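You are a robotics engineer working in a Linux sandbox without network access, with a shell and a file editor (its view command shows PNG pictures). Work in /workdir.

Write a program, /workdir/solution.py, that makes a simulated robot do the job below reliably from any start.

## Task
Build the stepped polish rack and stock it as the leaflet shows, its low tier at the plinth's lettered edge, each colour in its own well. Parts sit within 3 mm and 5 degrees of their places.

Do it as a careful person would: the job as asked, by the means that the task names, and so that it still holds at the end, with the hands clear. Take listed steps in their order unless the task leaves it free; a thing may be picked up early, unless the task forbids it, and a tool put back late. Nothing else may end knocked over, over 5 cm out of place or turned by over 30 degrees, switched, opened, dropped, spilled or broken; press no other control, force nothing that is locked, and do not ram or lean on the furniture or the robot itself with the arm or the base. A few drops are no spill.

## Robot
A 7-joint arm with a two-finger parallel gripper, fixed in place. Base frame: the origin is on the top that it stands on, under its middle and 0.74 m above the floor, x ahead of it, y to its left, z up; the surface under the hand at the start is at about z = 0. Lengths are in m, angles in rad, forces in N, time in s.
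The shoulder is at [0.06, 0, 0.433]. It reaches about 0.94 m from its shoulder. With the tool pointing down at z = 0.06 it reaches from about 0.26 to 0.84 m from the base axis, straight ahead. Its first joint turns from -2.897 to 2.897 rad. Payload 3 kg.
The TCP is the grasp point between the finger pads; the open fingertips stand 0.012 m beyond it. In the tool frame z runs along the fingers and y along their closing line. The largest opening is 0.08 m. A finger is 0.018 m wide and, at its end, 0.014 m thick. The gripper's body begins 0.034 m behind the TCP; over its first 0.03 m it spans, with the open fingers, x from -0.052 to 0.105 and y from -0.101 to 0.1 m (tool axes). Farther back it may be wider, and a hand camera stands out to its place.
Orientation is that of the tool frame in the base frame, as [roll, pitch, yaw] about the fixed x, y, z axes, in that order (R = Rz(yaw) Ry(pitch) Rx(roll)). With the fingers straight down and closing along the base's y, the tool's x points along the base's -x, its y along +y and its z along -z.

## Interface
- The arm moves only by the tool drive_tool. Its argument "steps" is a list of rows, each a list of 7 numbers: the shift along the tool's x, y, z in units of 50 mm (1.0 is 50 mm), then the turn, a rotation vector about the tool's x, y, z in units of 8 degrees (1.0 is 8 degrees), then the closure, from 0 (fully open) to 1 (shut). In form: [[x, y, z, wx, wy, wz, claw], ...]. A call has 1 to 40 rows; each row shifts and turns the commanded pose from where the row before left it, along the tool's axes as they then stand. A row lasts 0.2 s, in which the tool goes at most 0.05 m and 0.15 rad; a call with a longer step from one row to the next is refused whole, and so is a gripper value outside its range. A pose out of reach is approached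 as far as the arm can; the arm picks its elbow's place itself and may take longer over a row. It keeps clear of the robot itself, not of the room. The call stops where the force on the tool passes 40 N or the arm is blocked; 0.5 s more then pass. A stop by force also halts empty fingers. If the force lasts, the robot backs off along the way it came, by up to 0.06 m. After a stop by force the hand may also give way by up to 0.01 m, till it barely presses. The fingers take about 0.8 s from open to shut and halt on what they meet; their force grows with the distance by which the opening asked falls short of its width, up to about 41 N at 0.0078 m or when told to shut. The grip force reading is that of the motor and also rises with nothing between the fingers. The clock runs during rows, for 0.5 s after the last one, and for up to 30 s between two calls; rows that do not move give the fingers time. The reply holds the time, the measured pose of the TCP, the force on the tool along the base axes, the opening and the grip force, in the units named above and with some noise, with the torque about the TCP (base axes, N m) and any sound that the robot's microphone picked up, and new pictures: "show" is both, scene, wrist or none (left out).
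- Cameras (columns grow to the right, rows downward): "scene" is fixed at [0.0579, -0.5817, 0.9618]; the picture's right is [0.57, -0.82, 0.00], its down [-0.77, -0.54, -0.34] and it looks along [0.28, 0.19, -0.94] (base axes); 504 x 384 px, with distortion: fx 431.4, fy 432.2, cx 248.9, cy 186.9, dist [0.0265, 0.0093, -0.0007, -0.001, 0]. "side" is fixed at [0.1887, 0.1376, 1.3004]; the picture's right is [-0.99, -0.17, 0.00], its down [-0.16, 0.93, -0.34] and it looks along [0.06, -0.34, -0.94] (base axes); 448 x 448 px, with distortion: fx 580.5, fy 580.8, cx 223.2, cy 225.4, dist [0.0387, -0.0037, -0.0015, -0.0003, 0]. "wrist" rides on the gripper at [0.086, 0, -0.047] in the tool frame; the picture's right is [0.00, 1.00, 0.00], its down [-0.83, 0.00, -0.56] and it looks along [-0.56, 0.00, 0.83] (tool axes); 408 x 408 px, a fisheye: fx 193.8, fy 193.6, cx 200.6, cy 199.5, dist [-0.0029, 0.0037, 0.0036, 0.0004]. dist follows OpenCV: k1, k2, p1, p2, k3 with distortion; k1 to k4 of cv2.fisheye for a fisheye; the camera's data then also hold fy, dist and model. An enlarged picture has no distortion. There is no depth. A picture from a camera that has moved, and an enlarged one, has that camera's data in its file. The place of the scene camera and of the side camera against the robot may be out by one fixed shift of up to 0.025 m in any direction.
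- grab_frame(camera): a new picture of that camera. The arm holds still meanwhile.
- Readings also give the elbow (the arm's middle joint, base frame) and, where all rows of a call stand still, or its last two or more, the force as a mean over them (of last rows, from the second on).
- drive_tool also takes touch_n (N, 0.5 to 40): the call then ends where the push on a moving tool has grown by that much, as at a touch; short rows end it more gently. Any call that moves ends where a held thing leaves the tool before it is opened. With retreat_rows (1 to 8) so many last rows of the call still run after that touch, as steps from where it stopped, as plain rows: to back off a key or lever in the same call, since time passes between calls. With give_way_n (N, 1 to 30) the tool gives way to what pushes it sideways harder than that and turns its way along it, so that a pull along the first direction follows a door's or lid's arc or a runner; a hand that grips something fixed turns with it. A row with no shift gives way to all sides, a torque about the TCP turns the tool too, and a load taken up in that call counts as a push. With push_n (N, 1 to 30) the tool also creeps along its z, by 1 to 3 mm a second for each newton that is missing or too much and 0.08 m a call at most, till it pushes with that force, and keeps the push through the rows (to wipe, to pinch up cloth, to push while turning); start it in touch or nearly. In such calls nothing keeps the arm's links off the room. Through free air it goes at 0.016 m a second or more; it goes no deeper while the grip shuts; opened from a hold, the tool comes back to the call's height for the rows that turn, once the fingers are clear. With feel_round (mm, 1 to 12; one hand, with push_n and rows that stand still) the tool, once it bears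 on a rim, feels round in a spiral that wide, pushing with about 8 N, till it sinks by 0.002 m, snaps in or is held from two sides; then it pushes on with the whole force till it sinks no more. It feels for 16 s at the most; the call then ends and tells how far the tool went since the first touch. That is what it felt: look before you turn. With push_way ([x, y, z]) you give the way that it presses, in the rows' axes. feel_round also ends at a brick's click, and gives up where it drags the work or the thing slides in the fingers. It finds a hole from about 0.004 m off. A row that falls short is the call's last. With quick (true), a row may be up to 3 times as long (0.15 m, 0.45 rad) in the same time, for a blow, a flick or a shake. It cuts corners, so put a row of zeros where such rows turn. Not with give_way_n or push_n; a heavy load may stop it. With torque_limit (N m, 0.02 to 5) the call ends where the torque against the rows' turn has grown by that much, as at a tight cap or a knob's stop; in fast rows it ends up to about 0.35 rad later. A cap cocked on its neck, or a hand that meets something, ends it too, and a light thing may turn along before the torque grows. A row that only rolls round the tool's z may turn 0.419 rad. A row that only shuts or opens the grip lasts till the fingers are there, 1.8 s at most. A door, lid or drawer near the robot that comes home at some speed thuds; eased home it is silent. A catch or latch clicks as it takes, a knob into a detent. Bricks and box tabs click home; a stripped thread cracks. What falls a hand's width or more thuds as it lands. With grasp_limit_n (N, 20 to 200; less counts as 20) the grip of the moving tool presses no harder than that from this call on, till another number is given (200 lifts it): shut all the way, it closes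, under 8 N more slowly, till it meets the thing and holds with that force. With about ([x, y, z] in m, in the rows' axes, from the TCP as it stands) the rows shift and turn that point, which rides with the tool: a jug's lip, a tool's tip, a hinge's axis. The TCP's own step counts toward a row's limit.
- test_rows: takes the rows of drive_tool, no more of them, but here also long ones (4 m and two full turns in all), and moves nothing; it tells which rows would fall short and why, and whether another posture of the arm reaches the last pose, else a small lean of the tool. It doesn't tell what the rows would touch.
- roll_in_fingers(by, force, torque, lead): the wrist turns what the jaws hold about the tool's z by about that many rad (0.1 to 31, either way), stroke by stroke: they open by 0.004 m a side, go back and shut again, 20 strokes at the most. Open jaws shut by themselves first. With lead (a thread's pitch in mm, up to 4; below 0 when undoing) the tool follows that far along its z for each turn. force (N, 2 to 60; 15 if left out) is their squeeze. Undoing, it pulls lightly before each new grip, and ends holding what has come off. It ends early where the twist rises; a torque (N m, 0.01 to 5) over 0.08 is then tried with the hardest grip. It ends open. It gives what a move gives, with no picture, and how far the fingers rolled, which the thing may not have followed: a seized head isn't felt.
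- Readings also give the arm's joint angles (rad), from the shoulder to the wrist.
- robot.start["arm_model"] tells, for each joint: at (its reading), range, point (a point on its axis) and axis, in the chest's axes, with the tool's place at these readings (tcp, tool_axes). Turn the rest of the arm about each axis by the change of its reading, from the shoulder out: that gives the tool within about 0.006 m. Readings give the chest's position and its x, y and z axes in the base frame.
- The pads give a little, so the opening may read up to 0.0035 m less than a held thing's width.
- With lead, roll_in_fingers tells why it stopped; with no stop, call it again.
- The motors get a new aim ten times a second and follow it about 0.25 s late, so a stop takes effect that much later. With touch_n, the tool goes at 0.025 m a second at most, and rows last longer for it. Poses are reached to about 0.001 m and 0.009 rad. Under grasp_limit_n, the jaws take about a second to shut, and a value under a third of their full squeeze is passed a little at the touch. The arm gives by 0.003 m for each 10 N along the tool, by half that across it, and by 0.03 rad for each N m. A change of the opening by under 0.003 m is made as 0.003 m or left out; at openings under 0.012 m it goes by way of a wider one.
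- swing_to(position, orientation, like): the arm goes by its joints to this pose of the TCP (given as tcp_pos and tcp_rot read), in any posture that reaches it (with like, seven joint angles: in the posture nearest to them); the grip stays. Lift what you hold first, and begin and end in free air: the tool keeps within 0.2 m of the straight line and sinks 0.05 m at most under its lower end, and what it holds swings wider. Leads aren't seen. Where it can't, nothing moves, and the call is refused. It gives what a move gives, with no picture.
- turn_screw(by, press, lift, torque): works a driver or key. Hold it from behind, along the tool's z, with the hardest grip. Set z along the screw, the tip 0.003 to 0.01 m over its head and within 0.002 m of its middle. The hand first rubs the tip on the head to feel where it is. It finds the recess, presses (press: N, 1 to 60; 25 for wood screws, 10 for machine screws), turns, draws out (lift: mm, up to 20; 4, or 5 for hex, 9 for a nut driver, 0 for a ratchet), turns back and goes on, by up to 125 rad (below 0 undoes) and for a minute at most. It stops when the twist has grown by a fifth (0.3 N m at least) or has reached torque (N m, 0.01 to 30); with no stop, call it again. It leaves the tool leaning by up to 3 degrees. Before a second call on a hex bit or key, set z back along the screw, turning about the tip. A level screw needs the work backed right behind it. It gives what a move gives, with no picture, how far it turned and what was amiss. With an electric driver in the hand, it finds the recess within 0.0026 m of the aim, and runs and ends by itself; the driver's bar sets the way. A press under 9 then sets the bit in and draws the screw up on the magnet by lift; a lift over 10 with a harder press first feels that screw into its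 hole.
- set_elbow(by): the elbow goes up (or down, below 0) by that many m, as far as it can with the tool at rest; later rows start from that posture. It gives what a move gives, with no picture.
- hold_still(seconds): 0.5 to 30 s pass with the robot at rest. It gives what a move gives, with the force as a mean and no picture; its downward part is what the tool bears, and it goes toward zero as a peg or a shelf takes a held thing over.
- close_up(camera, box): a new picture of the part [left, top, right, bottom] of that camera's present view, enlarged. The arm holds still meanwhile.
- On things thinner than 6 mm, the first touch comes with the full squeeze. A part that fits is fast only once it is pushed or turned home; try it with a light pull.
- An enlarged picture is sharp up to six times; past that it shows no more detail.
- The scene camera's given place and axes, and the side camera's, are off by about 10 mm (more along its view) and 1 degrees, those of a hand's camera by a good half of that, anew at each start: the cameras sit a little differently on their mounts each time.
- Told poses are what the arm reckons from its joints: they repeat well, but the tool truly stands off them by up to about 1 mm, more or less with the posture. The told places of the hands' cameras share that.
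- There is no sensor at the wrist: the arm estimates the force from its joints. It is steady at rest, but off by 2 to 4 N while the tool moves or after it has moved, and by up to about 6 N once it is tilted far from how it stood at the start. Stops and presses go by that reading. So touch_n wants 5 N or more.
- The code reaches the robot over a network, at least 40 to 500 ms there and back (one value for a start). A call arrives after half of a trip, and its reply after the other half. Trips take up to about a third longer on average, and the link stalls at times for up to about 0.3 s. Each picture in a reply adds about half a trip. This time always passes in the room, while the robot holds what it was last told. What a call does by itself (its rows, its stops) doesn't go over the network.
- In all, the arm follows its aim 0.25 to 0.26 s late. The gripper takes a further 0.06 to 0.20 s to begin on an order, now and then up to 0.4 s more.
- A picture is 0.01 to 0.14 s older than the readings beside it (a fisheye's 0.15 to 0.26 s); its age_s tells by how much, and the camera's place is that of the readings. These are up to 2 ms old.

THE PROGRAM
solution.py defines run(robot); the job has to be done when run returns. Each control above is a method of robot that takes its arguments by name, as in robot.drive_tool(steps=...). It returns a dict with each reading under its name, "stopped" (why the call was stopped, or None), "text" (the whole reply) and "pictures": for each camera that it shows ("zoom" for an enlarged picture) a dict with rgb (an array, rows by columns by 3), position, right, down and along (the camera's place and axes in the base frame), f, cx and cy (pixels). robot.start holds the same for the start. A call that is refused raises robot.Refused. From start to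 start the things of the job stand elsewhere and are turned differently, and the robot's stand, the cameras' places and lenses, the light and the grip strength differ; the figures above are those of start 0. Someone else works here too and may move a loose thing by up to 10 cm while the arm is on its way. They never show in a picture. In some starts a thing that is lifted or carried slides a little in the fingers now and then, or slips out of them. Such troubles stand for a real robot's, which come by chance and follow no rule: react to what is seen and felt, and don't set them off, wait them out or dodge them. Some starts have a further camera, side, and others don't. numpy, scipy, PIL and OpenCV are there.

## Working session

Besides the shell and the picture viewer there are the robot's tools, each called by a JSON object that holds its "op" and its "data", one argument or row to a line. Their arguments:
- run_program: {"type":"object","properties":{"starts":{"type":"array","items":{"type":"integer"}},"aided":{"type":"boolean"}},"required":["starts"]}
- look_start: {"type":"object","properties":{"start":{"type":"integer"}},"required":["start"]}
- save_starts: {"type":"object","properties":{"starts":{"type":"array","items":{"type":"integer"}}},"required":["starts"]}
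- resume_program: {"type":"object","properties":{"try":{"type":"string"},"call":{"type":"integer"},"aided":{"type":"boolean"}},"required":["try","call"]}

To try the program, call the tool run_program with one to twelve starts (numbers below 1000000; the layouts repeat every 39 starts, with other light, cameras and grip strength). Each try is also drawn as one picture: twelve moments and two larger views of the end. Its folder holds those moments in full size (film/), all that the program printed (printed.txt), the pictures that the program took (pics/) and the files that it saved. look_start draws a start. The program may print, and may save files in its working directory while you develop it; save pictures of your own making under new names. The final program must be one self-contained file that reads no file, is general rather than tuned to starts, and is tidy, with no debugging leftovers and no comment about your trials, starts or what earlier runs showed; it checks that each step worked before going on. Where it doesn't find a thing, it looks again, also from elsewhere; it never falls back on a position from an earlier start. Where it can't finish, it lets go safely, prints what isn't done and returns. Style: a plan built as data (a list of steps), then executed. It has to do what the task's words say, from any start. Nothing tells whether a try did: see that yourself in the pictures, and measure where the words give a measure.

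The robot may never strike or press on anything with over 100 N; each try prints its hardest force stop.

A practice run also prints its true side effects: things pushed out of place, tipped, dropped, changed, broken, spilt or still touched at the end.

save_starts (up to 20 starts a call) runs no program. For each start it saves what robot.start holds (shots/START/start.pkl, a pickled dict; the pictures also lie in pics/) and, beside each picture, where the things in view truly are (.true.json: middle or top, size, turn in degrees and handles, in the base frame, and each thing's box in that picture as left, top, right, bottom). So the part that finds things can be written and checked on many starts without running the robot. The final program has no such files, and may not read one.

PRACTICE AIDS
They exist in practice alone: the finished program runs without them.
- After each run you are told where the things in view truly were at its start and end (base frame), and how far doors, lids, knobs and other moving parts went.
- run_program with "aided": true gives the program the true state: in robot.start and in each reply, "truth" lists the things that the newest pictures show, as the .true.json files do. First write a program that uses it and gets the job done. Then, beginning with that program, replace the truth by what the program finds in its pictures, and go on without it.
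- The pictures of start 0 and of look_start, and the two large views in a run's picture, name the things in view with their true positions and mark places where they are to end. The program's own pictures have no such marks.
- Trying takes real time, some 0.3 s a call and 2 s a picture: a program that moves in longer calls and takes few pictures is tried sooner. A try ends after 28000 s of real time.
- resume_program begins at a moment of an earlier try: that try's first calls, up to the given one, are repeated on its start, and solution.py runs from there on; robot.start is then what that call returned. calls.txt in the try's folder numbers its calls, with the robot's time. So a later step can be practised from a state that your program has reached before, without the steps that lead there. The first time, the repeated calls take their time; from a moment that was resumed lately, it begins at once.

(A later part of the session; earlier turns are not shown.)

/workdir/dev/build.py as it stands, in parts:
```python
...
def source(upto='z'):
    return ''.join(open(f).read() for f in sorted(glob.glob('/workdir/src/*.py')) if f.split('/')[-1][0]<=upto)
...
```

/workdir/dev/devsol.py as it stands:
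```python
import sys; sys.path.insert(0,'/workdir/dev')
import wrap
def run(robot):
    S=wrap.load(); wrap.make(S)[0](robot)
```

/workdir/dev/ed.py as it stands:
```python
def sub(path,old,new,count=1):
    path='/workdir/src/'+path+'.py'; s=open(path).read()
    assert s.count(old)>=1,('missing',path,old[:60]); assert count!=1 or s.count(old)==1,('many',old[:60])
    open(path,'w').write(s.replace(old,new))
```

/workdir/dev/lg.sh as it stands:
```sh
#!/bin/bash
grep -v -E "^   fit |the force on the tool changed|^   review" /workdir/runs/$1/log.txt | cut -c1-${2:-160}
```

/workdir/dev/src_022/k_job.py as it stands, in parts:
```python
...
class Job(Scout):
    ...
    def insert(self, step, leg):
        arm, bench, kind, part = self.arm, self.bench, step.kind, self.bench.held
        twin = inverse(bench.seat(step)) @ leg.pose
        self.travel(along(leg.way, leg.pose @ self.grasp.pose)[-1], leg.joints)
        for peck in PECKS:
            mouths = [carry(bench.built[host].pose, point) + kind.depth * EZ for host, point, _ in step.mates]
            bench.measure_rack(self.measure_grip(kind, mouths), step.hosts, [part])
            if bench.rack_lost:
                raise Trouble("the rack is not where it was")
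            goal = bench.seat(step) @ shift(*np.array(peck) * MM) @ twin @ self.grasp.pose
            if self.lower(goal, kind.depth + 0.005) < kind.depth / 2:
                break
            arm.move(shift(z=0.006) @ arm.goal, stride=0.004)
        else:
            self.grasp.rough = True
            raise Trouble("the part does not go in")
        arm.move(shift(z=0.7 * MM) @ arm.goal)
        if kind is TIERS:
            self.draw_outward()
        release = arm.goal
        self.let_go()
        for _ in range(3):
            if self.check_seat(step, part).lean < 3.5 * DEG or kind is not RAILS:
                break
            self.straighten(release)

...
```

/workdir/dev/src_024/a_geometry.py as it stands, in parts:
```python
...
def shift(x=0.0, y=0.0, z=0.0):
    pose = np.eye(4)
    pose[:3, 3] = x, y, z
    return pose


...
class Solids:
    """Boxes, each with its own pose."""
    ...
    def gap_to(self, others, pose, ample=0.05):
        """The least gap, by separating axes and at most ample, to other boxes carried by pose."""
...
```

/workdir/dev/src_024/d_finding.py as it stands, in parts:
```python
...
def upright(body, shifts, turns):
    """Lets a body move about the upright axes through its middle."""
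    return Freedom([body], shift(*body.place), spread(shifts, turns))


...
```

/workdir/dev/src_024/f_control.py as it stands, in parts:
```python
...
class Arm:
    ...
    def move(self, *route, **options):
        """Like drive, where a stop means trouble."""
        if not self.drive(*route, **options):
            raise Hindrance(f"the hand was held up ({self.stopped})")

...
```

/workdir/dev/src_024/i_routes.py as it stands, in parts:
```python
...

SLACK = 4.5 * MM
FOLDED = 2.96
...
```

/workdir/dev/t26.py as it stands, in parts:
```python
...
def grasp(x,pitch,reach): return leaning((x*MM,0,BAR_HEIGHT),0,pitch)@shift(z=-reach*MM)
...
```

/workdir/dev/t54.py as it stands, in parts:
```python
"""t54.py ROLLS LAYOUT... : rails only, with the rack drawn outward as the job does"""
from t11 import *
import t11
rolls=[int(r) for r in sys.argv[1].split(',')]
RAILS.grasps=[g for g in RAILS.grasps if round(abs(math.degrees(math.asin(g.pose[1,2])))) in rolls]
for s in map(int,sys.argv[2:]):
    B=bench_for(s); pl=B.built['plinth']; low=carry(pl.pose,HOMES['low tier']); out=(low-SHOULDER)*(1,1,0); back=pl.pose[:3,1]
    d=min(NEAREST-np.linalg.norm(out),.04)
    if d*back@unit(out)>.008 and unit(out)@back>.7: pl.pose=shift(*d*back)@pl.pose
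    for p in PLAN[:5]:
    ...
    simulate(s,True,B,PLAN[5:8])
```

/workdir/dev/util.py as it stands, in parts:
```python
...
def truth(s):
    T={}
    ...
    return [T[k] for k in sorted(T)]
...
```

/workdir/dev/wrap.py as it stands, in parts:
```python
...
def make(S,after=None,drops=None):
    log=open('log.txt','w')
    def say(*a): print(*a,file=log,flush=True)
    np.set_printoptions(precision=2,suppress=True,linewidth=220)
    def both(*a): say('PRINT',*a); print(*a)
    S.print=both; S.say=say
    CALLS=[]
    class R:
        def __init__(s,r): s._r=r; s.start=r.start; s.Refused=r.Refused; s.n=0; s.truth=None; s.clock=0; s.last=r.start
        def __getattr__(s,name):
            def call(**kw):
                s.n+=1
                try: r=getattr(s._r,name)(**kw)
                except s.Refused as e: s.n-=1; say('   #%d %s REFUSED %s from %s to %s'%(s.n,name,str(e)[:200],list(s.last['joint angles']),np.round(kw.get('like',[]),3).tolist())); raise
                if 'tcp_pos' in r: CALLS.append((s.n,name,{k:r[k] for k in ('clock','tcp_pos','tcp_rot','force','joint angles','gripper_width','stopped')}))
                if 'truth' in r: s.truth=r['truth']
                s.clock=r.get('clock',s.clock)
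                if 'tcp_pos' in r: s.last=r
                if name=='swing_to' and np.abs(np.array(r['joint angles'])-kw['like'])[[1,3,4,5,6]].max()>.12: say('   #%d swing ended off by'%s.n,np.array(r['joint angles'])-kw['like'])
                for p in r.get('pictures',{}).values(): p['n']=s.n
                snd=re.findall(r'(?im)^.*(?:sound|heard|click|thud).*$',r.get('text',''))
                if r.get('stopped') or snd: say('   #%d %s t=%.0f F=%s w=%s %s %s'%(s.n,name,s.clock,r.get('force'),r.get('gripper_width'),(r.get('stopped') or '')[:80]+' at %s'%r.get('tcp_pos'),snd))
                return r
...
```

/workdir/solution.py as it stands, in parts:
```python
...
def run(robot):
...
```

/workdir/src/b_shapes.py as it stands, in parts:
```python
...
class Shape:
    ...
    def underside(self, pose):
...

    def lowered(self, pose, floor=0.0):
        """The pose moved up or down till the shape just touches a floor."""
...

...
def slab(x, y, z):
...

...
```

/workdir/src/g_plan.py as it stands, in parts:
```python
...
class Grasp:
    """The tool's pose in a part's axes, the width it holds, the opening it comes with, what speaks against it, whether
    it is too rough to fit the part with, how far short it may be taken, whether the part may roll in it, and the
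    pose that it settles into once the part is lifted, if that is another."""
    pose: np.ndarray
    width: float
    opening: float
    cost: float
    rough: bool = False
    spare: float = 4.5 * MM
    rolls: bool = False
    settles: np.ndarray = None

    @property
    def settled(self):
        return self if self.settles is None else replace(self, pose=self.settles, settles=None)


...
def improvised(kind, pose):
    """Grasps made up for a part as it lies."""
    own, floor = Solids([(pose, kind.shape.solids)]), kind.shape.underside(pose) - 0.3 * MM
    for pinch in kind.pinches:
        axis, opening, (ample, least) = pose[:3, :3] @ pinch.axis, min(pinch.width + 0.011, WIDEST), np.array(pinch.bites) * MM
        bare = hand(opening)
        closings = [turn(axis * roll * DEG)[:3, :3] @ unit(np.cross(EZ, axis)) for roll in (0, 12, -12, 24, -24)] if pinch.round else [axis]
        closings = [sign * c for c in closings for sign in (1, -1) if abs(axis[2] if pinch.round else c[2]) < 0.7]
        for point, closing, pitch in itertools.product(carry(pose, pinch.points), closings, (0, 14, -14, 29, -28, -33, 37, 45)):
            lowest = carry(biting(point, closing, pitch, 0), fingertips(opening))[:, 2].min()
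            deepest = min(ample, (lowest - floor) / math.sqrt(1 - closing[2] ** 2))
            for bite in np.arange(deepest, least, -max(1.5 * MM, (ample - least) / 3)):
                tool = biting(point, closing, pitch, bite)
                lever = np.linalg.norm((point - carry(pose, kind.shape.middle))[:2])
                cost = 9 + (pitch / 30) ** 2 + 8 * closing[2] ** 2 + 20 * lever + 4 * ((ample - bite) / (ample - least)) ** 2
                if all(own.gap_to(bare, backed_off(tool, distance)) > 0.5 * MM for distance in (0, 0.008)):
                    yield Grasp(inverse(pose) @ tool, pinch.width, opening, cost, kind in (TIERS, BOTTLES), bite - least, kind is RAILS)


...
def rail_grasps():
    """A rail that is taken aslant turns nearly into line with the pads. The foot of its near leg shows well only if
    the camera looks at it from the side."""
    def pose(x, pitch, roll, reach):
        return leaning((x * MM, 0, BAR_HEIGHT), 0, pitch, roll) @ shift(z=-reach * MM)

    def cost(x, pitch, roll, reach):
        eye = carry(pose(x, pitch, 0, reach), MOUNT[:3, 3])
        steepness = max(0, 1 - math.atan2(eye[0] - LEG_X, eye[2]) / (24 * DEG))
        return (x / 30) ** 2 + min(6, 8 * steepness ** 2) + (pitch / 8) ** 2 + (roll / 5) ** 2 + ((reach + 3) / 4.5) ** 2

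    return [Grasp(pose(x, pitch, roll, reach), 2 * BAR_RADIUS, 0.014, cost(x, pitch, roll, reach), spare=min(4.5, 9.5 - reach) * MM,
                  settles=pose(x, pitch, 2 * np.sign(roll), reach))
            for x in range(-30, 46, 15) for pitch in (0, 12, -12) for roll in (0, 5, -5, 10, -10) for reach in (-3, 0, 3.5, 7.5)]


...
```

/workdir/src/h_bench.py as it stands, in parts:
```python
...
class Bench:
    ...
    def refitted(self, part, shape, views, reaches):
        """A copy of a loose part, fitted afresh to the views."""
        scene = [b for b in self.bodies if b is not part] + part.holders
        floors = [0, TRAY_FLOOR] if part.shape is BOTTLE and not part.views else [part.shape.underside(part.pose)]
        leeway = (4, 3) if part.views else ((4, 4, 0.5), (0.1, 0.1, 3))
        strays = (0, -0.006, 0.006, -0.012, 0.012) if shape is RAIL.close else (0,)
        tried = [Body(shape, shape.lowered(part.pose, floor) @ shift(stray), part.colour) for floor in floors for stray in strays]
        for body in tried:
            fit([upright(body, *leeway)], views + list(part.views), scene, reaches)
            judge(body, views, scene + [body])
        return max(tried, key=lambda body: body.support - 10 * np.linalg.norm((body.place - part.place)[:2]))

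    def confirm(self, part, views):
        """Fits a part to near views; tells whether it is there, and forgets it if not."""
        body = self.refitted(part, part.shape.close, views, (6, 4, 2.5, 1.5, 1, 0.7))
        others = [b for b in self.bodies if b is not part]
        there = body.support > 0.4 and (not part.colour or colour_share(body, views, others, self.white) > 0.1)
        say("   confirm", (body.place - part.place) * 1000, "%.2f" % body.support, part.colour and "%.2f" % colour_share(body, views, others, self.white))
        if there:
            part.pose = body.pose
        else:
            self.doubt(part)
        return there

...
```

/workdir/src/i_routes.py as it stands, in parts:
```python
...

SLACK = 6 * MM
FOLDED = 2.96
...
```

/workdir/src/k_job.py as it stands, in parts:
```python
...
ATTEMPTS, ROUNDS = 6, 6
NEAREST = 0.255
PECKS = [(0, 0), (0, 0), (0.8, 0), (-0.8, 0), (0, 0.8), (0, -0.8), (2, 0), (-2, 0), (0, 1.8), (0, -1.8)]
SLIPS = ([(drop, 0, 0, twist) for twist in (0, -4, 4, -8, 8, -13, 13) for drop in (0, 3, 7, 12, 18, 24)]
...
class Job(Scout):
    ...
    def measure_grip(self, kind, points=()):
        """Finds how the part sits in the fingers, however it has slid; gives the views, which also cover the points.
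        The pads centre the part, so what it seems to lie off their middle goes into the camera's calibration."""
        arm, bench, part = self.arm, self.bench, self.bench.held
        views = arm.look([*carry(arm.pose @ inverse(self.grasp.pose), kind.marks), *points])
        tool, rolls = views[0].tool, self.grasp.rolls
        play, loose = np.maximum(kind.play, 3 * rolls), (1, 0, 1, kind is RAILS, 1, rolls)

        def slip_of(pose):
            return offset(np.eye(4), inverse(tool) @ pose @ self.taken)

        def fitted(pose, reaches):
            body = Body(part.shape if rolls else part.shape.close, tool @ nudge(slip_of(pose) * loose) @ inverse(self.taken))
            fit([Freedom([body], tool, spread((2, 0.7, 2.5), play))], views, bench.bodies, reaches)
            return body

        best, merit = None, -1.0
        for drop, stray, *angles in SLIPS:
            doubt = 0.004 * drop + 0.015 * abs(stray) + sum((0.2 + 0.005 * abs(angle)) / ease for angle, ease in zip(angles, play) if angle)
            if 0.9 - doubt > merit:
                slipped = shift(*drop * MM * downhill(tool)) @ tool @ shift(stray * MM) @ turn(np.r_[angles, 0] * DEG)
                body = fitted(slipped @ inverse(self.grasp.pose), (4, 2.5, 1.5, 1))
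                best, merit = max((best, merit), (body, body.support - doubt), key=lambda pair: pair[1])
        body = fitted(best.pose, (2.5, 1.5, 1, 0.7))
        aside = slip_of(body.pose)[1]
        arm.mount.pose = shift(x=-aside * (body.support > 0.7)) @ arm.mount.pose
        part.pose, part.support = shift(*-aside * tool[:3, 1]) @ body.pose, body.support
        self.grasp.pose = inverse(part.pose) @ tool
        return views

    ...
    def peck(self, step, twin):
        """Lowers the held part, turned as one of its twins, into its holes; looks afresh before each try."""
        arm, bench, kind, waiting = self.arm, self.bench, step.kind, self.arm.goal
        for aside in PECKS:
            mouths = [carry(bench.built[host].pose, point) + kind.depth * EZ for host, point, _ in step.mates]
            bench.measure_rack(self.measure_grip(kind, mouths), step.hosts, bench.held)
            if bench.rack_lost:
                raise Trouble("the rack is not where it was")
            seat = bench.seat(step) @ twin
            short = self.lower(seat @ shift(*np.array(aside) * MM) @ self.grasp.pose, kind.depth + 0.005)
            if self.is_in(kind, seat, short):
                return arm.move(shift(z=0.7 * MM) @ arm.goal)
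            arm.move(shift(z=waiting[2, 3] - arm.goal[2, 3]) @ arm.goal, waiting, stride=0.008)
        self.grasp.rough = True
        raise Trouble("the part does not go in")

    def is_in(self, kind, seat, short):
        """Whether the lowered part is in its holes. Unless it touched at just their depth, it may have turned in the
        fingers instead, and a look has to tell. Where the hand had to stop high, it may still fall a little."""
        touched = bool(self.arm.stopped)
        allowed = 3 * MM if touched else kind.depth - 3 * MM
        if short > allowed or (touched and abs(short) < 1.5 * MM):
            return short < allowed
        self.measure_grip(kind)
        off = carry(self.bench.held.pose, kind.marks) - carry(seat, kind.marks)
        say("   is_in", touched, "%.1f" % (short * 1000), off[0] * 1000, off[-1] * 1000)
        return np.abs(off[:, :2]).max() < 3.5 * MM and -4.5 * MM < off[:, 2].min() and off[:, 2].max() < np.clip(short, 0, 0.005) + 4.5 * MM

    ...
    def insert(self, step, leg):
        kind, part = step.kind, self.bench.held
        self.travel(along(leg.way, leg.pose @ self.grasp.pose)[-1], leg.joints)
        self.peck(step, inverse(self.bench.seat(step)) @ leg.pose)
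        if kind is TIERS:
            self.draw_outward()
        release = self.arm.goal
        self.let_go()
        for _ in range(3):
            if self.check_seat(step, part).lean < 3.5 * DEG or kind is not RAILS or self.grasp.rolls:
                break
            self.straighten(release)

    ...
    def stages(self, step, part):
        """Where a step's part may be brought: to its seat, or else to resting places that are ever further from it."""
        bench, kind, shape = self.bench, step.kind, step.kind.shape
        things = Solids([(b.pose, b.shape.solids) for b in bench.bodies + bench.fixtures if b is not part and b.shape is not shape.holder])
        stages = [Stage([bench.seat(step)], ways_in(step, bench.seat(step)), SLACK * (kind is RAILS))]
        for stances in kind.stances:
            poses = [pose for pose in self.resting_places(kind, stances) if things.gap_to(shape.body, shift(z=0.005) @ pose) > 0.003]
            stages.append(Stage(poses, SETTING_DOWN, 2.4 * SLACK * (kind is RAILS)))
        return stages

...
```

```bash
cd /workdir/dev; sed -n 112,137p ../src/d_finding.py; python3 - <<'EOF'
from ed import sub
sub('i_routes','SLACK = 6 * MM','SLACK = 4.5 * MM')
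sub('k_job','2.4 * SLACK * (kind is RAILS)','3 * SLACK * (kind is RAILS)')
sub('g_plan','(-3, 0, 3.5, 7.5)','(-3, 0, 7.5)')
sub('g_plan','2 * np.sign(roll), reach))','1.5 * np.sign(roll), reach))')
sub('g_plan','''it is too rough to fit the part with, how far short it may be taken, whether the part may roll in it, and the
    pose that it settles into once the part is lifted, if that is another."""''','''it is too rough to fit the part with, how far short it may be taken, and the pose that it settles into once the
    part is lifted, if that is another."""''')
sub('g_plan','    rolls: bool = False\n','')
sub('g_plan','kind in (TIERS, BOTTLES), bite - least, kind is RAILS)','kind is not SIDES, bite - least)')
sub('k_job','tool, rolls = views[0].tool, self.grasp.rolls','tool, rolls = views[0].tool, kind is RAILS and self.grasp.rough')
sub('k_job',' or kind is not RAILS or self.grasp.rolls:',' or kind is not RAILS:')
sub('k_job','''        def slip_of(pose):''','''        jaws = Solids([(tool, [slab(0.009, arm.opening / 2, (-0.034, 0.011))])])

        def slip_of(pose):''')
sub('k_job','''kind is RAILS, 1, rolls)

        jaws''','''kind is RAILS, 1, rolls)
        jaws''')
sub('k_job','''                best, merit = max((best, merit), (body, body.support - doubt), key=lambda pair: pair[1])''','''                doubt += jaws.gap_to(part.shape.body, body.pose) > 0
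                best, merit = max((best, merit), (body, body.support - doubt), key=lambda pair: pair[1])''')
sub('k_job','best, merit = None, -1.0','best, merit = None, -math.inf')
sub('k_job','''                return arm.move(shift(z=0.7 * MM) @ arm.goal)
            arm.move(shift(z=waiting[2, 3] - arm.goal[2, 3]) @ arm.goal, waiting, stride=0.008)
''','''                return arm.move(shift(z=0.7 * MM) @ arm.goal)
            cramped = not arm.stopped and short > kind.depth - LEAST_ENTRY
            arm.move(shift(z=waiting[2, 3] - arm.goal[2, 3]) @ arm.goal, waiting, stride=0.008)
            if cramped:
                break
''')
sub('k_job','kind.depth - 3 * MM','kind.depth - LEAST_ENTRY')
sub('k_job','NEAREST = 0.255\n','NEAREST, LEAST_ENTRY = 0.255, 3 * MM\n')
sub('h_bench','''        leeway = (4, 3) if part.views else ((4, 4, 0.5), (0.1, 0.1, 3))
''','''        leeway = (4, 3) if part.views else ((4, 4, 0.5), (3 if part.astray and part.shape is RAIL else 0.1, 0.1, 3))
''')
sub('h_bench','''            fit([upright(body, *leeway)], views + list(part.views), scene, reaches)
''','''            fit([upright(body, *leeway)], views + list(part.views), scene, reaches)
            body.pose = shape.lowered(body.pose, max(0, shape.underside(body.pose)))
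''')
sub('h_bench','self.refitted(part, part.shape.close, views,','self.refitted(part, part.shape.close if part.lean < 0.5 else part.shape, views,')
s=open('wrap.py').read()
s=s.replace("""                if 'truth' in r: s.truth=r['truth']
""","""                if 'truth' in r:
                    s.truth=r['truth']; T=s.truth['things'] if isinstance(s.truth,dict) else s.truth
                    for t in T or []:
                        z=round(t['centre'][2]*1000)
                        for h in (63,98,133):
                            if t['name']=='guard rail' and abs(z-h)<=1 and t['tilt']<10 and TILT.get(h)!=t['tilt']: TILT[h]=t['tilt']; say('   #%d TILT of rail at %d: %s'%(s.n,h,t['tilt']))
""").replace("    CALLS=[]\n","    CALLS=[]; TILT={}\n")
open('wrap.py','w').write(s)
EOF
export OMP_NUM_THREADS=1; (timeout 500 python3 t54.py 0,5,10 0 2 3 4 6 10  > /tmp/a.txt 2>&1 &  timeout 500 python3 t54.py 0,5,10 12 21 24 28 30 35 > /tmp/b.txt 2>&1; wait); cat /tmp/a.txt /tmp/b.txt
```

```text
            best = np.maximum(best, score)
        peaks = np.argwhere((best == cv2.dilate(best, np.ones((13, 13)))) & (best > 0.1))
        peaks = sorted(map(tuple, peaks), key=lambda peak: -best[peak])[:count]
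        return [(level(*(self.corner + np.array(peak) * CELL), 0, best_yaw[peak]) @ rest, float(best[peak])) for peak in peaks]


def upright(body, shifts, turns):
    """Lets a body move about the upright axes through its middle."""
    return Freedom([body], shift(*body.place), spread(shifts, turns))


def overlap(body, others):
    """Whether so much of a body lies within others that it cannot be a thing of its own."""
    points = carry(body.pose, body.shape.samples[::3, :3])
    balls = np.c_[points, np.zeros(len(points))][:, None]
    fellows = [b for b in others if b.shape is body.shape]
    return any(np.mean(Solids([(b.pose, b.shape.solids) for b in group]).gap_to_balls(balls) < near) > share
               for group, near, share in ((others, 3 * MM, 0.5), (fellows, MM, 0.3)))


def colour_share(bottle, views, scene, white):
    """How much of what shows of a bottle's belly has its colour."""
    points = carry(bottle.pose, np.vstack([circle(0.0105, z, 12) for z in (0.012, 0.026)]))
    screens = [b for b in scene if b is not bottle] + [Body(Shape("cap", BOTTLE.screens[1::2]), bottle.pose)]
    shown = np.vstack([view.colours(view.pixels(points))[view.sees(points, screens)] for view in views])
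    return tone_of(shown / white, bottle.colour).sum() / (len(shown) + 1)
0 3s rl[15,7.5]:7.0+0.4+1.4/w4,2°/9,0/15p,28 rm[15,-3.0]:1.3+1.1+0.3/w4,2°/0,8/33,29 rt[15,-3.0]:1.3+1.0+0.2/w4,2°/0,8/29,33
2 3s rl[15,7.5]:7.0+0.4+1.5/w4,2°/5,0/17p,28 rm[15,-3.0]:1.3+1.2+0.4/w4,2°/0,8/39,27 rt[45,-3.0]:2.2+0.3+0.3/w4,0°/9,8/27,32
3 3s rl[15,7.5]:7.0+0.4+1.6/w4,2°/8,0/13,27 rm[30,0.0]:1.4+0.8+0.2/w4,0°/5,8/26,30 rt[15,0.0]:1.9+1.6+0.2/w4,2°/-1,11/26,28
4 2s rl[15,7.5]:7.0+0.4+1.4/w4,2°/9,0/14p,28 rm[30,0.0]:1.4+0.7+0.2/w4,0°/5,8/39,27 rt[45,-3.0]:6.2+0.8+0.6/w4,2°/-7,8/35,35
6 15s rl[15,7.5]:7.0+0.5+2.7/w4,2°/8,0/27,7pp rm[-1,-2.9]:3.4+1.6+0.9/w4,12°/-1,7/18pp,16pp rt[15,0.0]:1.9+1.6+0.8/w4,2°/-1,11/11pp,21
10 9s rl[15,7.5]:7.0+0.4+2.3/w4,2°/9,0/28,13pp rm[30,-3.0]:2.0+1.2+1.1/w4,2°/0,8/18p,16pp rt[15,-3.0]:1.3+0.8+0.2/w4,2°/0,8/12p,28
12 3s rl[15,7.5]:7.0+0.4+1.4/w4,2°/5,0/17p,27 rm[15,-3.0]:1.3+1.1+0.3/w4,2°/0,8/26,27 rt[15,0.0]:1.9+1.1+0.2/w4,2°/1,11/31,27
21 4s rl[15,7.5]:7.0+0.4+1.3/w4,2°/10,0/35,34 rm[15,-3.0]:0.3+0.6+0.5/w4,0°/5,8/26,27p rt[30,0.0]:5.4+0.8+3.2/w4,2°/-7,11/32,29
24 16s rl[15,7.5]:7.0+0.3+2.4/w4,2°/9,0/28,5pp rm[29,-2.9]:3.2+1.2+0.6/w4,12°/5,7/15p,25p rt[15,-3.0]:1.3+1.0+0.5/w4,2°/0,8/23,16
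28 8s rl[15,7.5]:7.0+0.4+2.3/w4,2°/9,0/27,10pp rm[15,-3.0]:1.3+1.2+0.8/w4,2°/0,8/18p,16pp rt[15,0.0]:1.9+2.0+0.2/w4,2°/-2,11/12p,27
30 4s rl[15,7.5]:7.0+0.4+1.5/w4,2°/8,0/47,31 rm[30,-3.0]:1.0+1.1+0.8/w4,0°/4,8/27,15 rt[15,7.5]:7.0+2.1+3.0/w4,2°/-3,18/11,19
35 14s rl[15,7.5]:7.0+0.3+2.4/w4,2°/9,0/24,7p rm[15,0.0]:2.9+1.7+0.8/w4,12°/4,8/11pp,7pp rt[30,-3.0]:2.0+3.6+0.3/w4,2°/0,8/25,25
```

```bash
cd /workdir/dev; python3 - <<'EOF'
from ed import sub
sub('h_bench','''        leeway = (4, 3) if part.views else ((4, 4, 0.5), (3 if part.astray and part.shape is RAIL else 0.1, 0.1, 3))
''','''        tilt = 2 if part.astray and part.shape is RAIL else 0.1
        leeway = (4, 3) if part.views else ((4, 4, 0.5), (tilt, tilt, 3))
''')
EOF
cd ..; cp dev/devsol.py solution.py; rm -rf dev/src_027; cp -r src dev/src_027; python3 -c "
import sys; sys.path.insert(0,'dev'); import build; compile(build.source(),'x','exec')"; python3 -m pyflakes --version 2>/dev/null
```

```text
(no output)
```

{"op": "run_program", "data": {
  "starts": [129,80,83,82,69,60],
  "aided": true
}}

```text
start 129: the program ran to its end; ended at 919 s after 610 calls; force stops 0; side effects: none; picture: runs/027_start129/film.png
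truly, at the start (base frame, m): rack plinth middle [0.333, -0.359, 0.01], turned -90.0 degrees; stepped side middle [0.405, -0.09, 0.066], turned 180.0 degrees; stepped side middle [0.455, -0.09, 0.066], turned 180.0 degrees; rack tier middle [0.203, -0.09, 0.016], turned -90.0 degrees; guard rail middle [0.38, -0.63, 0.026], turned -90.0 degrees; gel polish middle [0.115, -0.589, 0.034], turned 164.0 degrees; gel polish middle [0.323, -0.696, 0.042], turned -90.0 degrees; gel polish middle [0.265, -0.564, 0.042], turned -90.0 degrees; rack tier middle [0.277, -0.09, 0.016], turned -90.0 degrees; guard rail middle [0.415, -0.63, 0.026], turned -90.0 degrees; gel polish middle [0.265, -0.696, 0.042], turned -90.0 degrees; gel polish middle [0.207, -0.564, 0.042], turned -90.0 degrees; gel polish middle [0.323, -0.63, 0.042], turned -90.0 degrees; rack tier middle [0.351, -0.09, 0.016], turned -90.0 degrees; guard rail middle [0.45, -0.63, 0.026], turned -90.0 degrees; gel polish middle [0.276, -0.619, 0.042], turned 16.0 degrees
truly, at the end (base frame, m): rack plinth middle [0.333, -0.359, 0.01], turned -90.0 degrees; stepped side middle [0.333, -0.274, 0.065], turned -90.0 degrees; stepped side middle [0.334, -0.444, 0.065], turned -90.0 degrees; rack tier middle [0.383, -0.36, 0.118], turned -90.0 degrees; guard rail middle [0.366, -0.359, 0.133], turned -90.0 degrees; gel polish middle [0.288, -0.312, 0.079], turned -15.0 degrees; gel polish middle [0.288, -0.359, 0.079], turned -45.0 degrees; gel polish middle [0.288, -0.406, 0.079], turned -45.0 degrees; rack tier middle [0.333, -0.359, 0.084], turned -90.0 degrees; guard rail middle [0.317, -0.358, 0.098], turned -90.0 degrees; gel polish middle [0.337, -0.312, 0.114], turned -28.0 degrees; gel polish middle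 [0.337, -0.358, 0.114], turned -60.0 degrees; gel polish middle [0.337, -0.405, 0.114], turned -25.0 degrees; rack tier middle [0.284, -0.359, 0.049], turned -90.0 degrees; guard rail middle [0.268, -0.359, 0.063], turned -90.0 degrees; gel polish middle [0.386, -0.313, 0.149], turned 63.0 degrees
blue bottle: the part slipped out of the fingers
pink bottle: the arm falls short (out of reach)
The rack is built and stocked.

start 80: the program ran to its end; ended at 205 s after 37 calls; force stops 0; side effects: none; picture: runs/027_start80/film.png
truly, at the start (base frame, m): rack plinth middle [0.326, -0.374, 0.01], turned -9.0 degrees; stepped side middle [0.392, -0.091, 0.066], turned -179.0 degrees; stepped side middle [0.442, -0.09, 0.066], turned -179.0 degrees; rack tier middle [0.19, -0.095, 0.016], turned -89.0 degrees; guard rail middle [0.38, -0.63, 0.026], turned -90.0 degrees; gel polish middle [0.091, -0.562, 0.034], turned -6.0 degrees; gel polish middle [0.323, -0.696, 0.042], turned -90.0 degrees; gel polish middle [0.232, -0.566, 0.042], turned -180.0 degrees; rack tier middle [0.264, -0.093, 0.016], turned -89.0 degrees; guard rail middle [0.415, -0.63, 0.026], turned -90.0 degrees; gel polish middle [0.265, -0.696, 0.042], turned -90.0 degrees; gel polish middle [0.152, -0.616, 0.034], turned 137.0 degrees; gel polish middle [0.323, -0.63, 0.042], turned -90.0 degrees; rack tier middle [0.338, -0.092, 0.016], turned -89.0 degrees; guard rail middle [0.45, -0.63, 0.026], turned -90.0 degrees; gel polish middle [0.265, -0.63, 0.042], turned -90.0 degrees
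truly, at the end (base frame, m): rack plinth middle [0.326, -0.374, 0.01], turned -9.0 degrees; stepped side middle [0.392, -0.091, 0.066], turned -179.0 degrees; stepped side middle [0.442, -0.09, 0.066], turned -179.0 degrees; rack tier middle [0.19, -0.095, 0.016], turned -89.0 degrees; guard rail middle [0.38, -0.63, 0.026], turned -90.0 degrees; gel polish middle [0.091, -0.562, 0.034], turned -6.0 degrees; gel polish middle [0.323, -0.696, 0.042], turned -90.0 degrees; gel polish middle [0.232, -0.566, 0.042], turned -180.0 degrees; rack tier middle [0.264, -0.093, 0.016], turned -89.0 degrees; guard rail middle [0.415, -0.63, 0.026], turned -90.0 degrees; gel polish middle [0.265, -0.696, 0.042], turned -90.0 degrees; gel polish middle [0.152, -0.616, 0.034], turned 137.0 degrees; gel polish middle [0.323, -0.63, 0.042], turned -90.0 degrees; rack tier middle [0.338, -0.092, 0.016], turned -89.0 degrees; guard rail middle [0.45, -0.63, 0.026], turned -90.0 degrees; gel polish middle [0.265, -0.63, 0.042], turned -90.0 degrees
left side: there is no clear way for the arm
left side: there is no clear way for the arm
left side: there is no clear way for the arm
left side: there is no clear way for the arm
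left side: there is no clear way for the arm
left side: there is no clear way for the arm
left side: there is no clear way for the arm
left side: there is no clear way for the arm
left side: there is no clear way for the arm
left side: there is no clear way for the arm
left side: there is no clear way for the arm
left side: there is no clear way for the arm
Not done: left side, right side, low tier, middle tier, top tier, rail of the low tier, rail of the middle tier, rail of the top tier, red bottle, orange bottle, yellow bottle, green bottle, teal bottle, blue bottle, purple bottle, pink bottle, black bottle

start 83: the program ran to its end; ended at 260 s after 130 calls; force stops 0; side effects: none; picture: runs/027_start83/film.png
truly, at the start (base frame, m): rack plinth middle [0.328, -0.317, 0.01], turned -144.0 degrees; stepped side middle [0.405, -0.04, 0.066], turned -180.0 degrees; stepped side middle [0.455, -0.04, 0.066], turned -180.0 degrees; rack tier middle [0.203, -0.04, 0.016], turned -90.0 degrees; guard rail middle [0.38, -0.58, 0.026], turned -90.0 degrees; gel polish middle [0.128, -0.544, 0.034], turned -88.0 degrees; gel polish middle [0.323, -0.646, 0.042], turned -90.0 degrees; gel polish middle [0.265, -0.514, 0.042], turned -90.0 degrees; rack tier middle [0.277, -0.04, 0.016], turned -90.0 degrees; guard rail middle [0.415, -0.58, 0.026], turned -90.0 degrees; gel polish middle [0.253, -0.658, 0.042], turned -135.0 degrees; gel polish middle [0.207, -0.514, 0.042], turned -90.0 degrees; gel polish middle [0.323, -0.58, 0.042], turned -90.0 degrees; rack tier middle [0.351, -0.04, 0.016], turned -90.0 degrees; guard rail middle [0.45, -0.58, 0.026], turned -90.0 degrees; gel polish middle [0.257, -0.585, 0.042], turned 158.0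 degrees
truly, at the end (base frame, m): rack plinth middle [0.327, -0.316, 0.01], turned -144.0 degrees; stepped side middle [0.396, -0.266, 0.065], turned -144.0 degrees; stepped side middle [0.259, -0.367, 0.065], turned -144.0 degrees; rack tier middle [0.203, -0.04, 0.016], turned -90.0 degrees; guard rail middle [0.38, -0.58, 0.026], turned -90.0 degrees; gel polish middle [0.128, -0.544, 0.034], turned -88.0 degrees; gel polish middle [0.323, -0.646, 0.042], turned -90.0 degrees; gel polish middle [0.265, -0.514, 0.042], turned -90.0 degrees; rack tier middle [0.327, -0.317, 0.084], turned -144.0 degrees; guard rail middle [0.415, -0.58, 0.026], turned -90.0 degrees; gel polish middle [0.253, -0.658, 0.042], turned -135.0 degrees; gel polish middle [0.207, -0.514, 0.042], turned -90.0 degrees; gel polish middle [0.323, -0.58, 0.042], turned -90.0 degrees; rack tier middle [0.298, -0.277, 0.049], turned -144.0 degrees; guard rail middle [0.45, -0.58, 0.026], turned -90.0 degrees; gel polish middle [0.257, -0.585, 0.042], turned 158.0 degrees
top tier: there is no way to take the part
top tier: there is no way to take the part
Not done: top tier, rail of the low tier, rail of the middle tier, rail of the top tier, red bottle, orange bottle, yellow bottle, green bottle, teal bottle, blue bottle, purple bottle, pink bottle, black bottle

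start 82: the program ran to its end; ended at 761 s after 537 calls; force stops 0; side effects: none; picture: runs/027_start82/film.png
truly, at the start (base frame, m): rack plinth middle [0.326, -0.209, 0.01], turned 75.0 degrees; stepped side middle [0.405, 0.06, 0.066], turned -180.0 degrees; stepped side middle [0.455, 0.06, 0.066], turned -180.0 degrees; rack tier middle [0.203, 0.06, 0.016], turned -90.0 degrees; guard rail middle [0.387, -0.491, 0.026], turned -91.0 degrees; gel polish middle [0.135, -0.465, 0.034], turned -38.0 degrees; gel polish middle [0.298, -0.556, 0.042], turned -4.0 degrees; gel polish middle [0.273, -0.423, 0.042], turned -91.0 degrees; rack tier middle [0.277, 0.06, 0.016], turned -90.0 degrees; guard rail middle [0.422, -0.491, 0.026], turned -91.0 degrees; gel polish middle [0.253, -0.561, 0.042], turned -14.0 degrees; gel polish middle [0.215, -0.422, 0.042], turned -91.0 degrees; gel polish middle [0.356, -0.498, 0.042], turned 85.0 degrees; rack tier middle [0.351, 0.06, 0.016], turned -90.0 degrees; guard rail middle [0.457, -0.492, 0.026], turned -91.0 degrees; gel polish middle [0.231, -0.484, 0.042], turned -160.0 degrees
truly, at the end (base frame, m): rack plinth middle [0.326, -0.209, 0.01], turned 75.0 degrees; stepped side middle [0.304, -0.292, 0.065], turned 75.0 degrees; stepped side middle [0.347, -0.127, 0.065], turned 75.0 degrees; rack tier middle [0.277, -0.197, 0.118], turned 75.0 degrees; guard rail middle [0.34, -0.213, 0.098], turned -105.0 degrees; gel polish middle [0.358, -0.266, 0.079], turned 157.0 degrees; gel polish middle [0.369, -0.221, 0.079], turned 178.0 degrees; gel polish middle [0.382, -0.175, 0.079], turned -61.0 degrees; rack tier middle [0.374, -0.221, 0.049], turned 75.0 degrees; guard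 rail middle [0.389, -0.225, 0.063], turned -105.0 degrees; gel polish middle [0.309, -0.254, 0.114], turned -119.0 degrees; gel polish middle [0.321, -0.208, 0.114], turned 1.0 degrees; gel polish middle [0.332, -0.163, 0.114], turned 161.0 degrees; rack tier middle [0.325, -0.21, 0.084], turned 75.0 degrees; guard rail middle [0.292, -0.202, 0.133], turned 75.0 degrees; gel polish middle [0.261, -0.243, 0.149], turned -9.0 degrees
top tier: the fingers did not close on the part
The rack is built and stocked.

start 69: the program ran to its end; ended at 171 s after 51 calls; force stops 0; side effects: none; picture: runs/027_start69/film.png
truly, at the start (base frame, m): rack plinth middle [0.27, 0.218, 0.01], turned 139.0 degrees; stepped side middle [0.094, 0.456, 0.066], turned -134.0 degrees; stepped side middle [0.129, 0.492, 0.066], turned -134.0 degrees; rack tier middle [-0.045, 0.31, 0.016], turned -44.0 degrees; guard rail middle [0.467, 0.071, 0.026], turned -45.0 degrees; gel polish middle [0.344, -0.052, 0.042], turned -45.0 degrees; gel polish middle [0.473, -0.016, 0.042], turned -45.0 degrees; gel polish middle [0.327, -0.002, 0.042], turned -40.0 degrees; rack tier middle [0.006, 0.363, 0.016], turned -44.0 degrees; guard rail middle [0.492, 0.096, 0.026], turned -45.0 degrees; gel polish middle [0.432, -0.057, 0.042], turned -45.0 degrees; gel polish middle [0.25, -0.096, 0.014], turned -68.0 degrees; gel polish middle [0.443, 0.032, 0.042], turned 163.0 degrees; rack tier middle [0.057, 0.417, 0.016], turned -44.0 degrees; guard rail middle [0.516, 0.12, 0.026], turned -45.0 degrees; gel polish middle [0.385, -0.011, 0.042], turned -45.0 degrees
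truly, at the end (base frame, m): rack plinth middle [0.27, 0.218, 0.01], turned 139.0 degrees; stepped side middle [0.335, 0.162, 0.065], turned 139.0 degrees; stepped side middle [0.129, 0.492, 0.066], turned -134.0 degrees; rack tier middle [-0.045, 0.31, 0.016], turned -44.0 degrees; guard rail middle [0.467, 0.071, 0.026], turned -45.0 degrees; gel polish middle [0.344, -0.052, 0.042], turned -45.0 degrees; gel polish middle [0.473, -0.016, 0.042], turned -45.0 degrees; gel polish middle [0.327, -0.002, 0.042], turned -40.0 degrees; rack tier middle [0.006, 0.363, 0.016], turned -44.0 degrees; guard rail middle [0.492, 0.096, 0.026], turned -45.0 degrees; gel polish middle [0.432, -0.057, 0.042], turned -45.0 degrees; gel polish middle [0.25, -0.096, 0.014], turned -68.0 degrees; gel polish middle [0.443, 0.032, 0.042], turned 163.0 degrees; rack tier middle [0.057, 0.417, 0.016], turned -44.0 degrees; guard rail middle [0.516, 0.12, 0.026], turned -45.0 degrees; gel polish middle [0.385, -0.011, 0.042], turned -45.0 degrees
left side: there is no clear way for the arm
left side: there is no clear way for the arm
right side: there is no way to take the part
right side: there is no way to take the part
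Not done: right side, low tier, middle tier, top tier, rail of the low tier, rail of the middle tier, rail of the top tier, red bottle, orange bottle, yellow bottle, green bottle, teal bottle, blue bottle, purple bottle, pink bottle, black bottle

start 60: the program ran to its end; ended at 658 s after 515 calls; force stops 0; side effects: none; picture: runs/027_start60/film.png
truly, at the start (base frame, m): rack plinth middle [0.264, 0.235, 0.01], turned 166.0 degrees; stepped side middle [0.094, 0.463, 0.066], turned -138.0 degrees; stepped side middle [0.131, 0.497, 0.066], turned -138.0 degrees; rack tier middle [-0.055, 0.327, 0.016], turned -48.0 degrees; guard rail middle [0.467, 0.071, 0.026], turned -45.0 degrees; gel polish middle [0.382, -0.072, 0.042], turned 64.0 degrees; gel polish middle [0.504, -0.011, 0.042], turned -141.0 degrees; gel polish middle [0.339, 0.036, 0.042], turned -45.0 degrees; rack tier middle [0.0, 0.377, 0.016], turned -48.0 degrees; guard rail middle [0.491, 0.095, 0.026], turned -45.0 degrees; gel polish middle [0.432, -0.057, 0.042], turned -45.0 degrees; gel polish middle [0.252, -0.105, 0.034], turned 127.0 degrees; gel polish middle [0.453, 0.005, 0.042], turned -145.0 degrees; rack tier middle [0.055, 0.427, 0.016], turned -48.0 degrees; guard rail middle [0.516, 0.12, 0.026], turned -45.0 degrees; gel polish middle [0.385, -0.011, 0.042], turned -45.0 degrees
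truly, at the end (base frame, m): rack plinth middle [0.264, 0.235, 0.01], turned 166.0 degrees; stepped side middle [0.182, 0.255, 0.065], turned 166.0 degrees; stepped side middle [0.347, 0.215, 0.065], turned 166.0 degrees; rack tier middle [0.265, 0.235, 0.084], turned 166.0 degrees; guard rail middle [0.28, 0.299, 0.063], turned -14.0 degrees; gel polish middle [0.321, 0.268, 0.079], turned 140.0 degrees; gel polish middle [0.276, 0.279, 0.079], turned -63.0 degrees; gel polish middle [0.229, 0.29, 0.079], turned -13.0 degrees; rack tier middle [0.277, 0.283, 0.049], turned 166.0 degrees; guard rail middle [0.269, 0.251, 0.098], turned 166.0 degrees; gel polish middle [0.309, 0.219, 0.114], turned -148.0 degrees; gel polish middle [0.264, 0.231, 0.114], turned -125.0 degrees; gel polish middle [0.218, 0.244, 0.114], turned -70.0 degrees; rack tier middle [0.253, 0.186, 0.118], turned 166.0 degrees; guard rail middle [0.257, 0.201, 0.133], turned 166.0 degrees; gel polish middle [0.298, 0.171, 0.149], turned 65.0 degrees
The rack is built and stocked.
```

```bash
cd /workdir; for r in runs/027_*; do echo == $r; grep -E "PRINT|TILT|STRAIGHTEN|^real|Traceback|thud" $r/log.txt | cut -c1-150; done
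```

```text
== runs/027_start129
   #211 TILT of rail at 98: 2
   #218 TILT of rail at 63: 0
   #246 TILT of rail at 133: 0
   #256 TILT of rail at 98: 0
   #286 TILT of rail at 133: 3
   #288 TILT of rail at 133: 0
PRINT blue bottle: the part slipped out of the fingers
PRINT pink bottle: the arm falls short (out of reach)
PRINT The rack is built and stocked.
real 1728 s, cpu 168, rss 689 MB, clock 919, calls 605
== runs/027_start60
   #178 TILT of rail at 98: 0
   #185 TILT of rail at 63: 1
   #187 TILT of rail at 63: 0
   #250 TILT of rail at 133: 1
   #252 TILT of rail at 133: 0
PRINT The rack is built and stocked.
real 1371 s, cpu 129, rss 692 MB, clock 658, calls 510
== runs/027_start69
PRINT left side: there is no clear way for the arm
PRINT left side: there is no clear way for the arm
PRINT right side: there is no way to take the part
PRINT right side: there is no way to take the part
PRINT Not done: right side, low tier, middle tier, top tier, rail of the low tier, rail of the middle tier, rail of the top tier, red bottle, orange b
real 382 s, cpu 99, rss 683 MB, clock 171, calls 51
== runs/027_start80
PRINT left side: there is no clear way for the arm
PRINT left side: there is no clear way for the arm
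PRINT left side: there is no clear way for the arm
PRINT left side: there is no clear way for the arm
PRINT left side: there is no clear way for the arm
PRINT left side: there is no clear way for the arm
PRINT left side: there is no clear way for the arm
PRINT left side: there is no clear way for the arm
PRINT left side: there is no clear way for the arm
PRINT left side: there is no clear way for the arm
PRINT left side: there is no clear way for the arm
PRINT left side: there is no clear way for the arm
PRINT Not done: left side, right side, low tier, middle tier, top tier, rail of the low tier, rail of the middle tier, rail of the top tier, red bottl
real 465 s, cpu 175, rss 464 MB, clock 205, calls 37
== runs/027_start82
PRINT top tier: the fingers did not close on the part
   #229 TILT of rail at 63: 0
   #251 TILT of rail at 133: 1
   #259 TILT of rail at 98: 1
   #260 TILT of rail at 98: 0
   #290 TILT of rail at 133: 2
   #292 TILT of rail at 133: 0
PRINT The rack is built and stocked.
real 1482 s, cpu 136, rss 684 MB, clock 761, calls 537
== runs/027_start83
PRINT top tier: there is no way to take the part
PRINT top tier: there is no way to take the part
PRINT Not done: top tier, rail of the low tier, rail of the middle tier, rail of the top tier, red bottle, orange bottle, yellow bottle, green bottle,
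real 608 s, cpu 157, rss 689 MB, clock 260, calls 130
```

```bash
cd /workdir; for r in 80 69; do echo == $r; dev/lg.sh 027_start$r 220 | head -30; done; echo; dev/lg.sh 027_start83 220 | tail -22; cat dev/st.py
```

```text
== 80
STEP left side #0 t=0
PRINT left side: there is no clear way for the arm
STEP left side #3 t=4
PRINT left side: there is no clear way for the arm
STEP left side #6 t=22
PRINT left side: there is no clear way for the arm
STEP left side #9 t=40
PRINT left side: there is no clear way for the arm
STEP left side #12 t=58
PRINT left side: there is no clear way for the arm
STEP left side #15 t=74
PRINT left side: there is no clear way for the arm
STEP left side #18 t=91
PRINT left side: there is no clear way for the arm
STEP left side #21 t=109
PRINT left side: there is no clear way for the arm
STEP left side #24 t=126
PRINT left side: there is no clear way for the arm
STEP left side #27 t=142
PRINT left side: there is no clear way for the arm
STEP left side #30 t=158
PRINT left side: there is no clear way for the arm
STEP left side #33 t=174
PRINT left side: there is no clear way for the arm
PRINT Not done: left side, right side, low tier, middle tier, top tier, rail of the low tier, rail of the middle tier, rail of the top tier, red bottle, orange bottle, yellow bottle, green bottle, teal bottle, blue bottl
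goal errors (50, 90, 99 %) [[0.3316624790355342, 0.3741657386773695, 0.576437219327457], [1.8808831965394162, 1.8808831965394162, 2.093528245339683]]
real 465 s, cpu 175, rss 464 MB, clock 205, calls 37
== 69
STEP left side #0 t=0
lettering {-1: 0.8283298167173879, 1: 8.016528697687038} 0.9939713639788997 missing []
  take #20 t=81 side  [ 95.68 456.13  66.24] w 10 tool z [ 0.    0.17 -0.98] at [ 0. 34. 88.] cost 4.7 0.5 [ 0.22  0.78  1.14  2.42 -1.21  0.93 -0.07]
PRINT left side: there is no clear way for the arm
STEP left side #21 t=112
  take #21 t=112 side  [ 95.68 456.13  66.24] w 10 tool z [ 0.    0.17 -0.98] at [ 0. 34. 88.] cost 8.7 0.5 [ 0.22  0.78  1.14  2.42 -1.21  0.93 -0.07]
PRINT left side: there is no clear way for the arm
STEP left side #21 t=112
  take #21 t=112 side  [ 95.68 456.13  66.24] w 10 tool z [ 0.   -0.34 -0.94] at [ 0. 34. 88.] cost 7.1 2.3 [ 0.43  0.49  0.76  2.67 -0.38 -0.   -0.88]
   confirm [-0.73 -0.46 -0.15] 0.94 
   #32 off goal by 1.1 mm 0.004 rad [ 1.04 -0.25 -0.18] [ 0.42  0.49  0.77  2.67 -0.39  0.   -0.88]
   took w 9.6 F 29.7
   grip slid [-0.1  -0.   -0.23 -0.12 -6.1   0.26] w 9.6 sup 0.87
   rack share 0.98 of 572
   lowered: short 0.4 [-0.3, 0.6, 2.0]
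   rack share 0.94 of 272
   seated? left side [-0.66 -0.31 -0.31 -5.55  3.07 -1.56] 0.75 126
STEP right side #50 t=167
PRINT right side: there is no way to take the part
STEP right side #50 t=167
PRINT right side: there is no way to take the part
PRINT Not done: right side, low tier, middle tier, top tier, rail of the low tier, rail of the middle tier, rail of the top tier, red bottle, orange bottle, yellow bottle, green bottle, teal bottle, blue bottle, purple b
goal errors (50, 90, 99 %) [[0.49961980617282814, 0.8379406212947524, 1.0228252388539616], [3.579950646545158, 5.15285452968942, 6.038396790130143]]
real 382 s, cpu 99, rss 683 MB, clock 171, calls 51

   grip slid [-0.54  0.   -0.11  4.4  -0.76 -2.6 ] w 46.7 sup 0.98
   rack share 0.82 of 164
   lowered: short 1.0 [1.7, -0.4, -1.6]
   rack share 0.84 of 238
   seated? low tier [ 0.33  0.44  0.95 -2.47  0.82 -2.13] 0.99 358
STEP middle tier #101 t=197
  take #101 t=197 tier  [276.32 -39.76  16.55] w 47 tool z [ 0.  0. -1.] at [ 0.  0. 13.] cost 2.6 0.4 [-0.69  0.47  0.18  2.75 -2.34  0.11  0.24]
   confirm [-0.04  0.32 -0.07] 0.99 
   took w 46.7 F 33.8
   grip slid [-0.11  0.   -0.25  1.1   1.16 -1.89] w 46.7 sup 0.95
   rack share 0.87 of 202
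   lowered: short 0.7 [0.3, 0.3, -0.6]
   rack share 0.85 of 366
   seated? middle tier [ 0.3   0.53  0.38 -2.14  0.36 -2.48] 0.94 358
STEP top tier #129 t=228
PRINT top tier: there is no way to take the part
STEP top tier #129 t=228
PRINT top tier: there is no way to take the part
   #130 off goal by 1.7 mm 0.000 rad [-0.65  1.44  0.6 ] [-1.19  0.04  0.31  2.69 -0.02  0.42 -1.49]
PRINT Not done: top tier, rail of the low tier, rail of the middle tier, rail of the top tier, red bottle, orange bottle, yellow bottle, green bottle, teal bottle, blue bottle, purple bottle, pink bottle, black bottle
goal errors (50, 90, 99 %) [[0.4671448163505518, 0.9648832011899701, 1.750072404485709], [3.9999999999999436, 6.245966864685865, 7.55390464783596]]
real 608 s, cpu 157, rss 689 MB, clock 260, calls 130
from lab import *
import pickle,wrap as W,_sol
class Stub:
    Refused=Exception
    start=dict(tcp_pos=[.4,0,.3],tcp_rot=[3.14,0,3.14],gripper_width=.08,stopped=None,**{'joint angles':[0,0,0,2.5,0,.6,0]})
def state(run,n): return W.restore(_sol,Stub(),f'/workdir/runs/{run}/state_{n:04d}.pkl')
```

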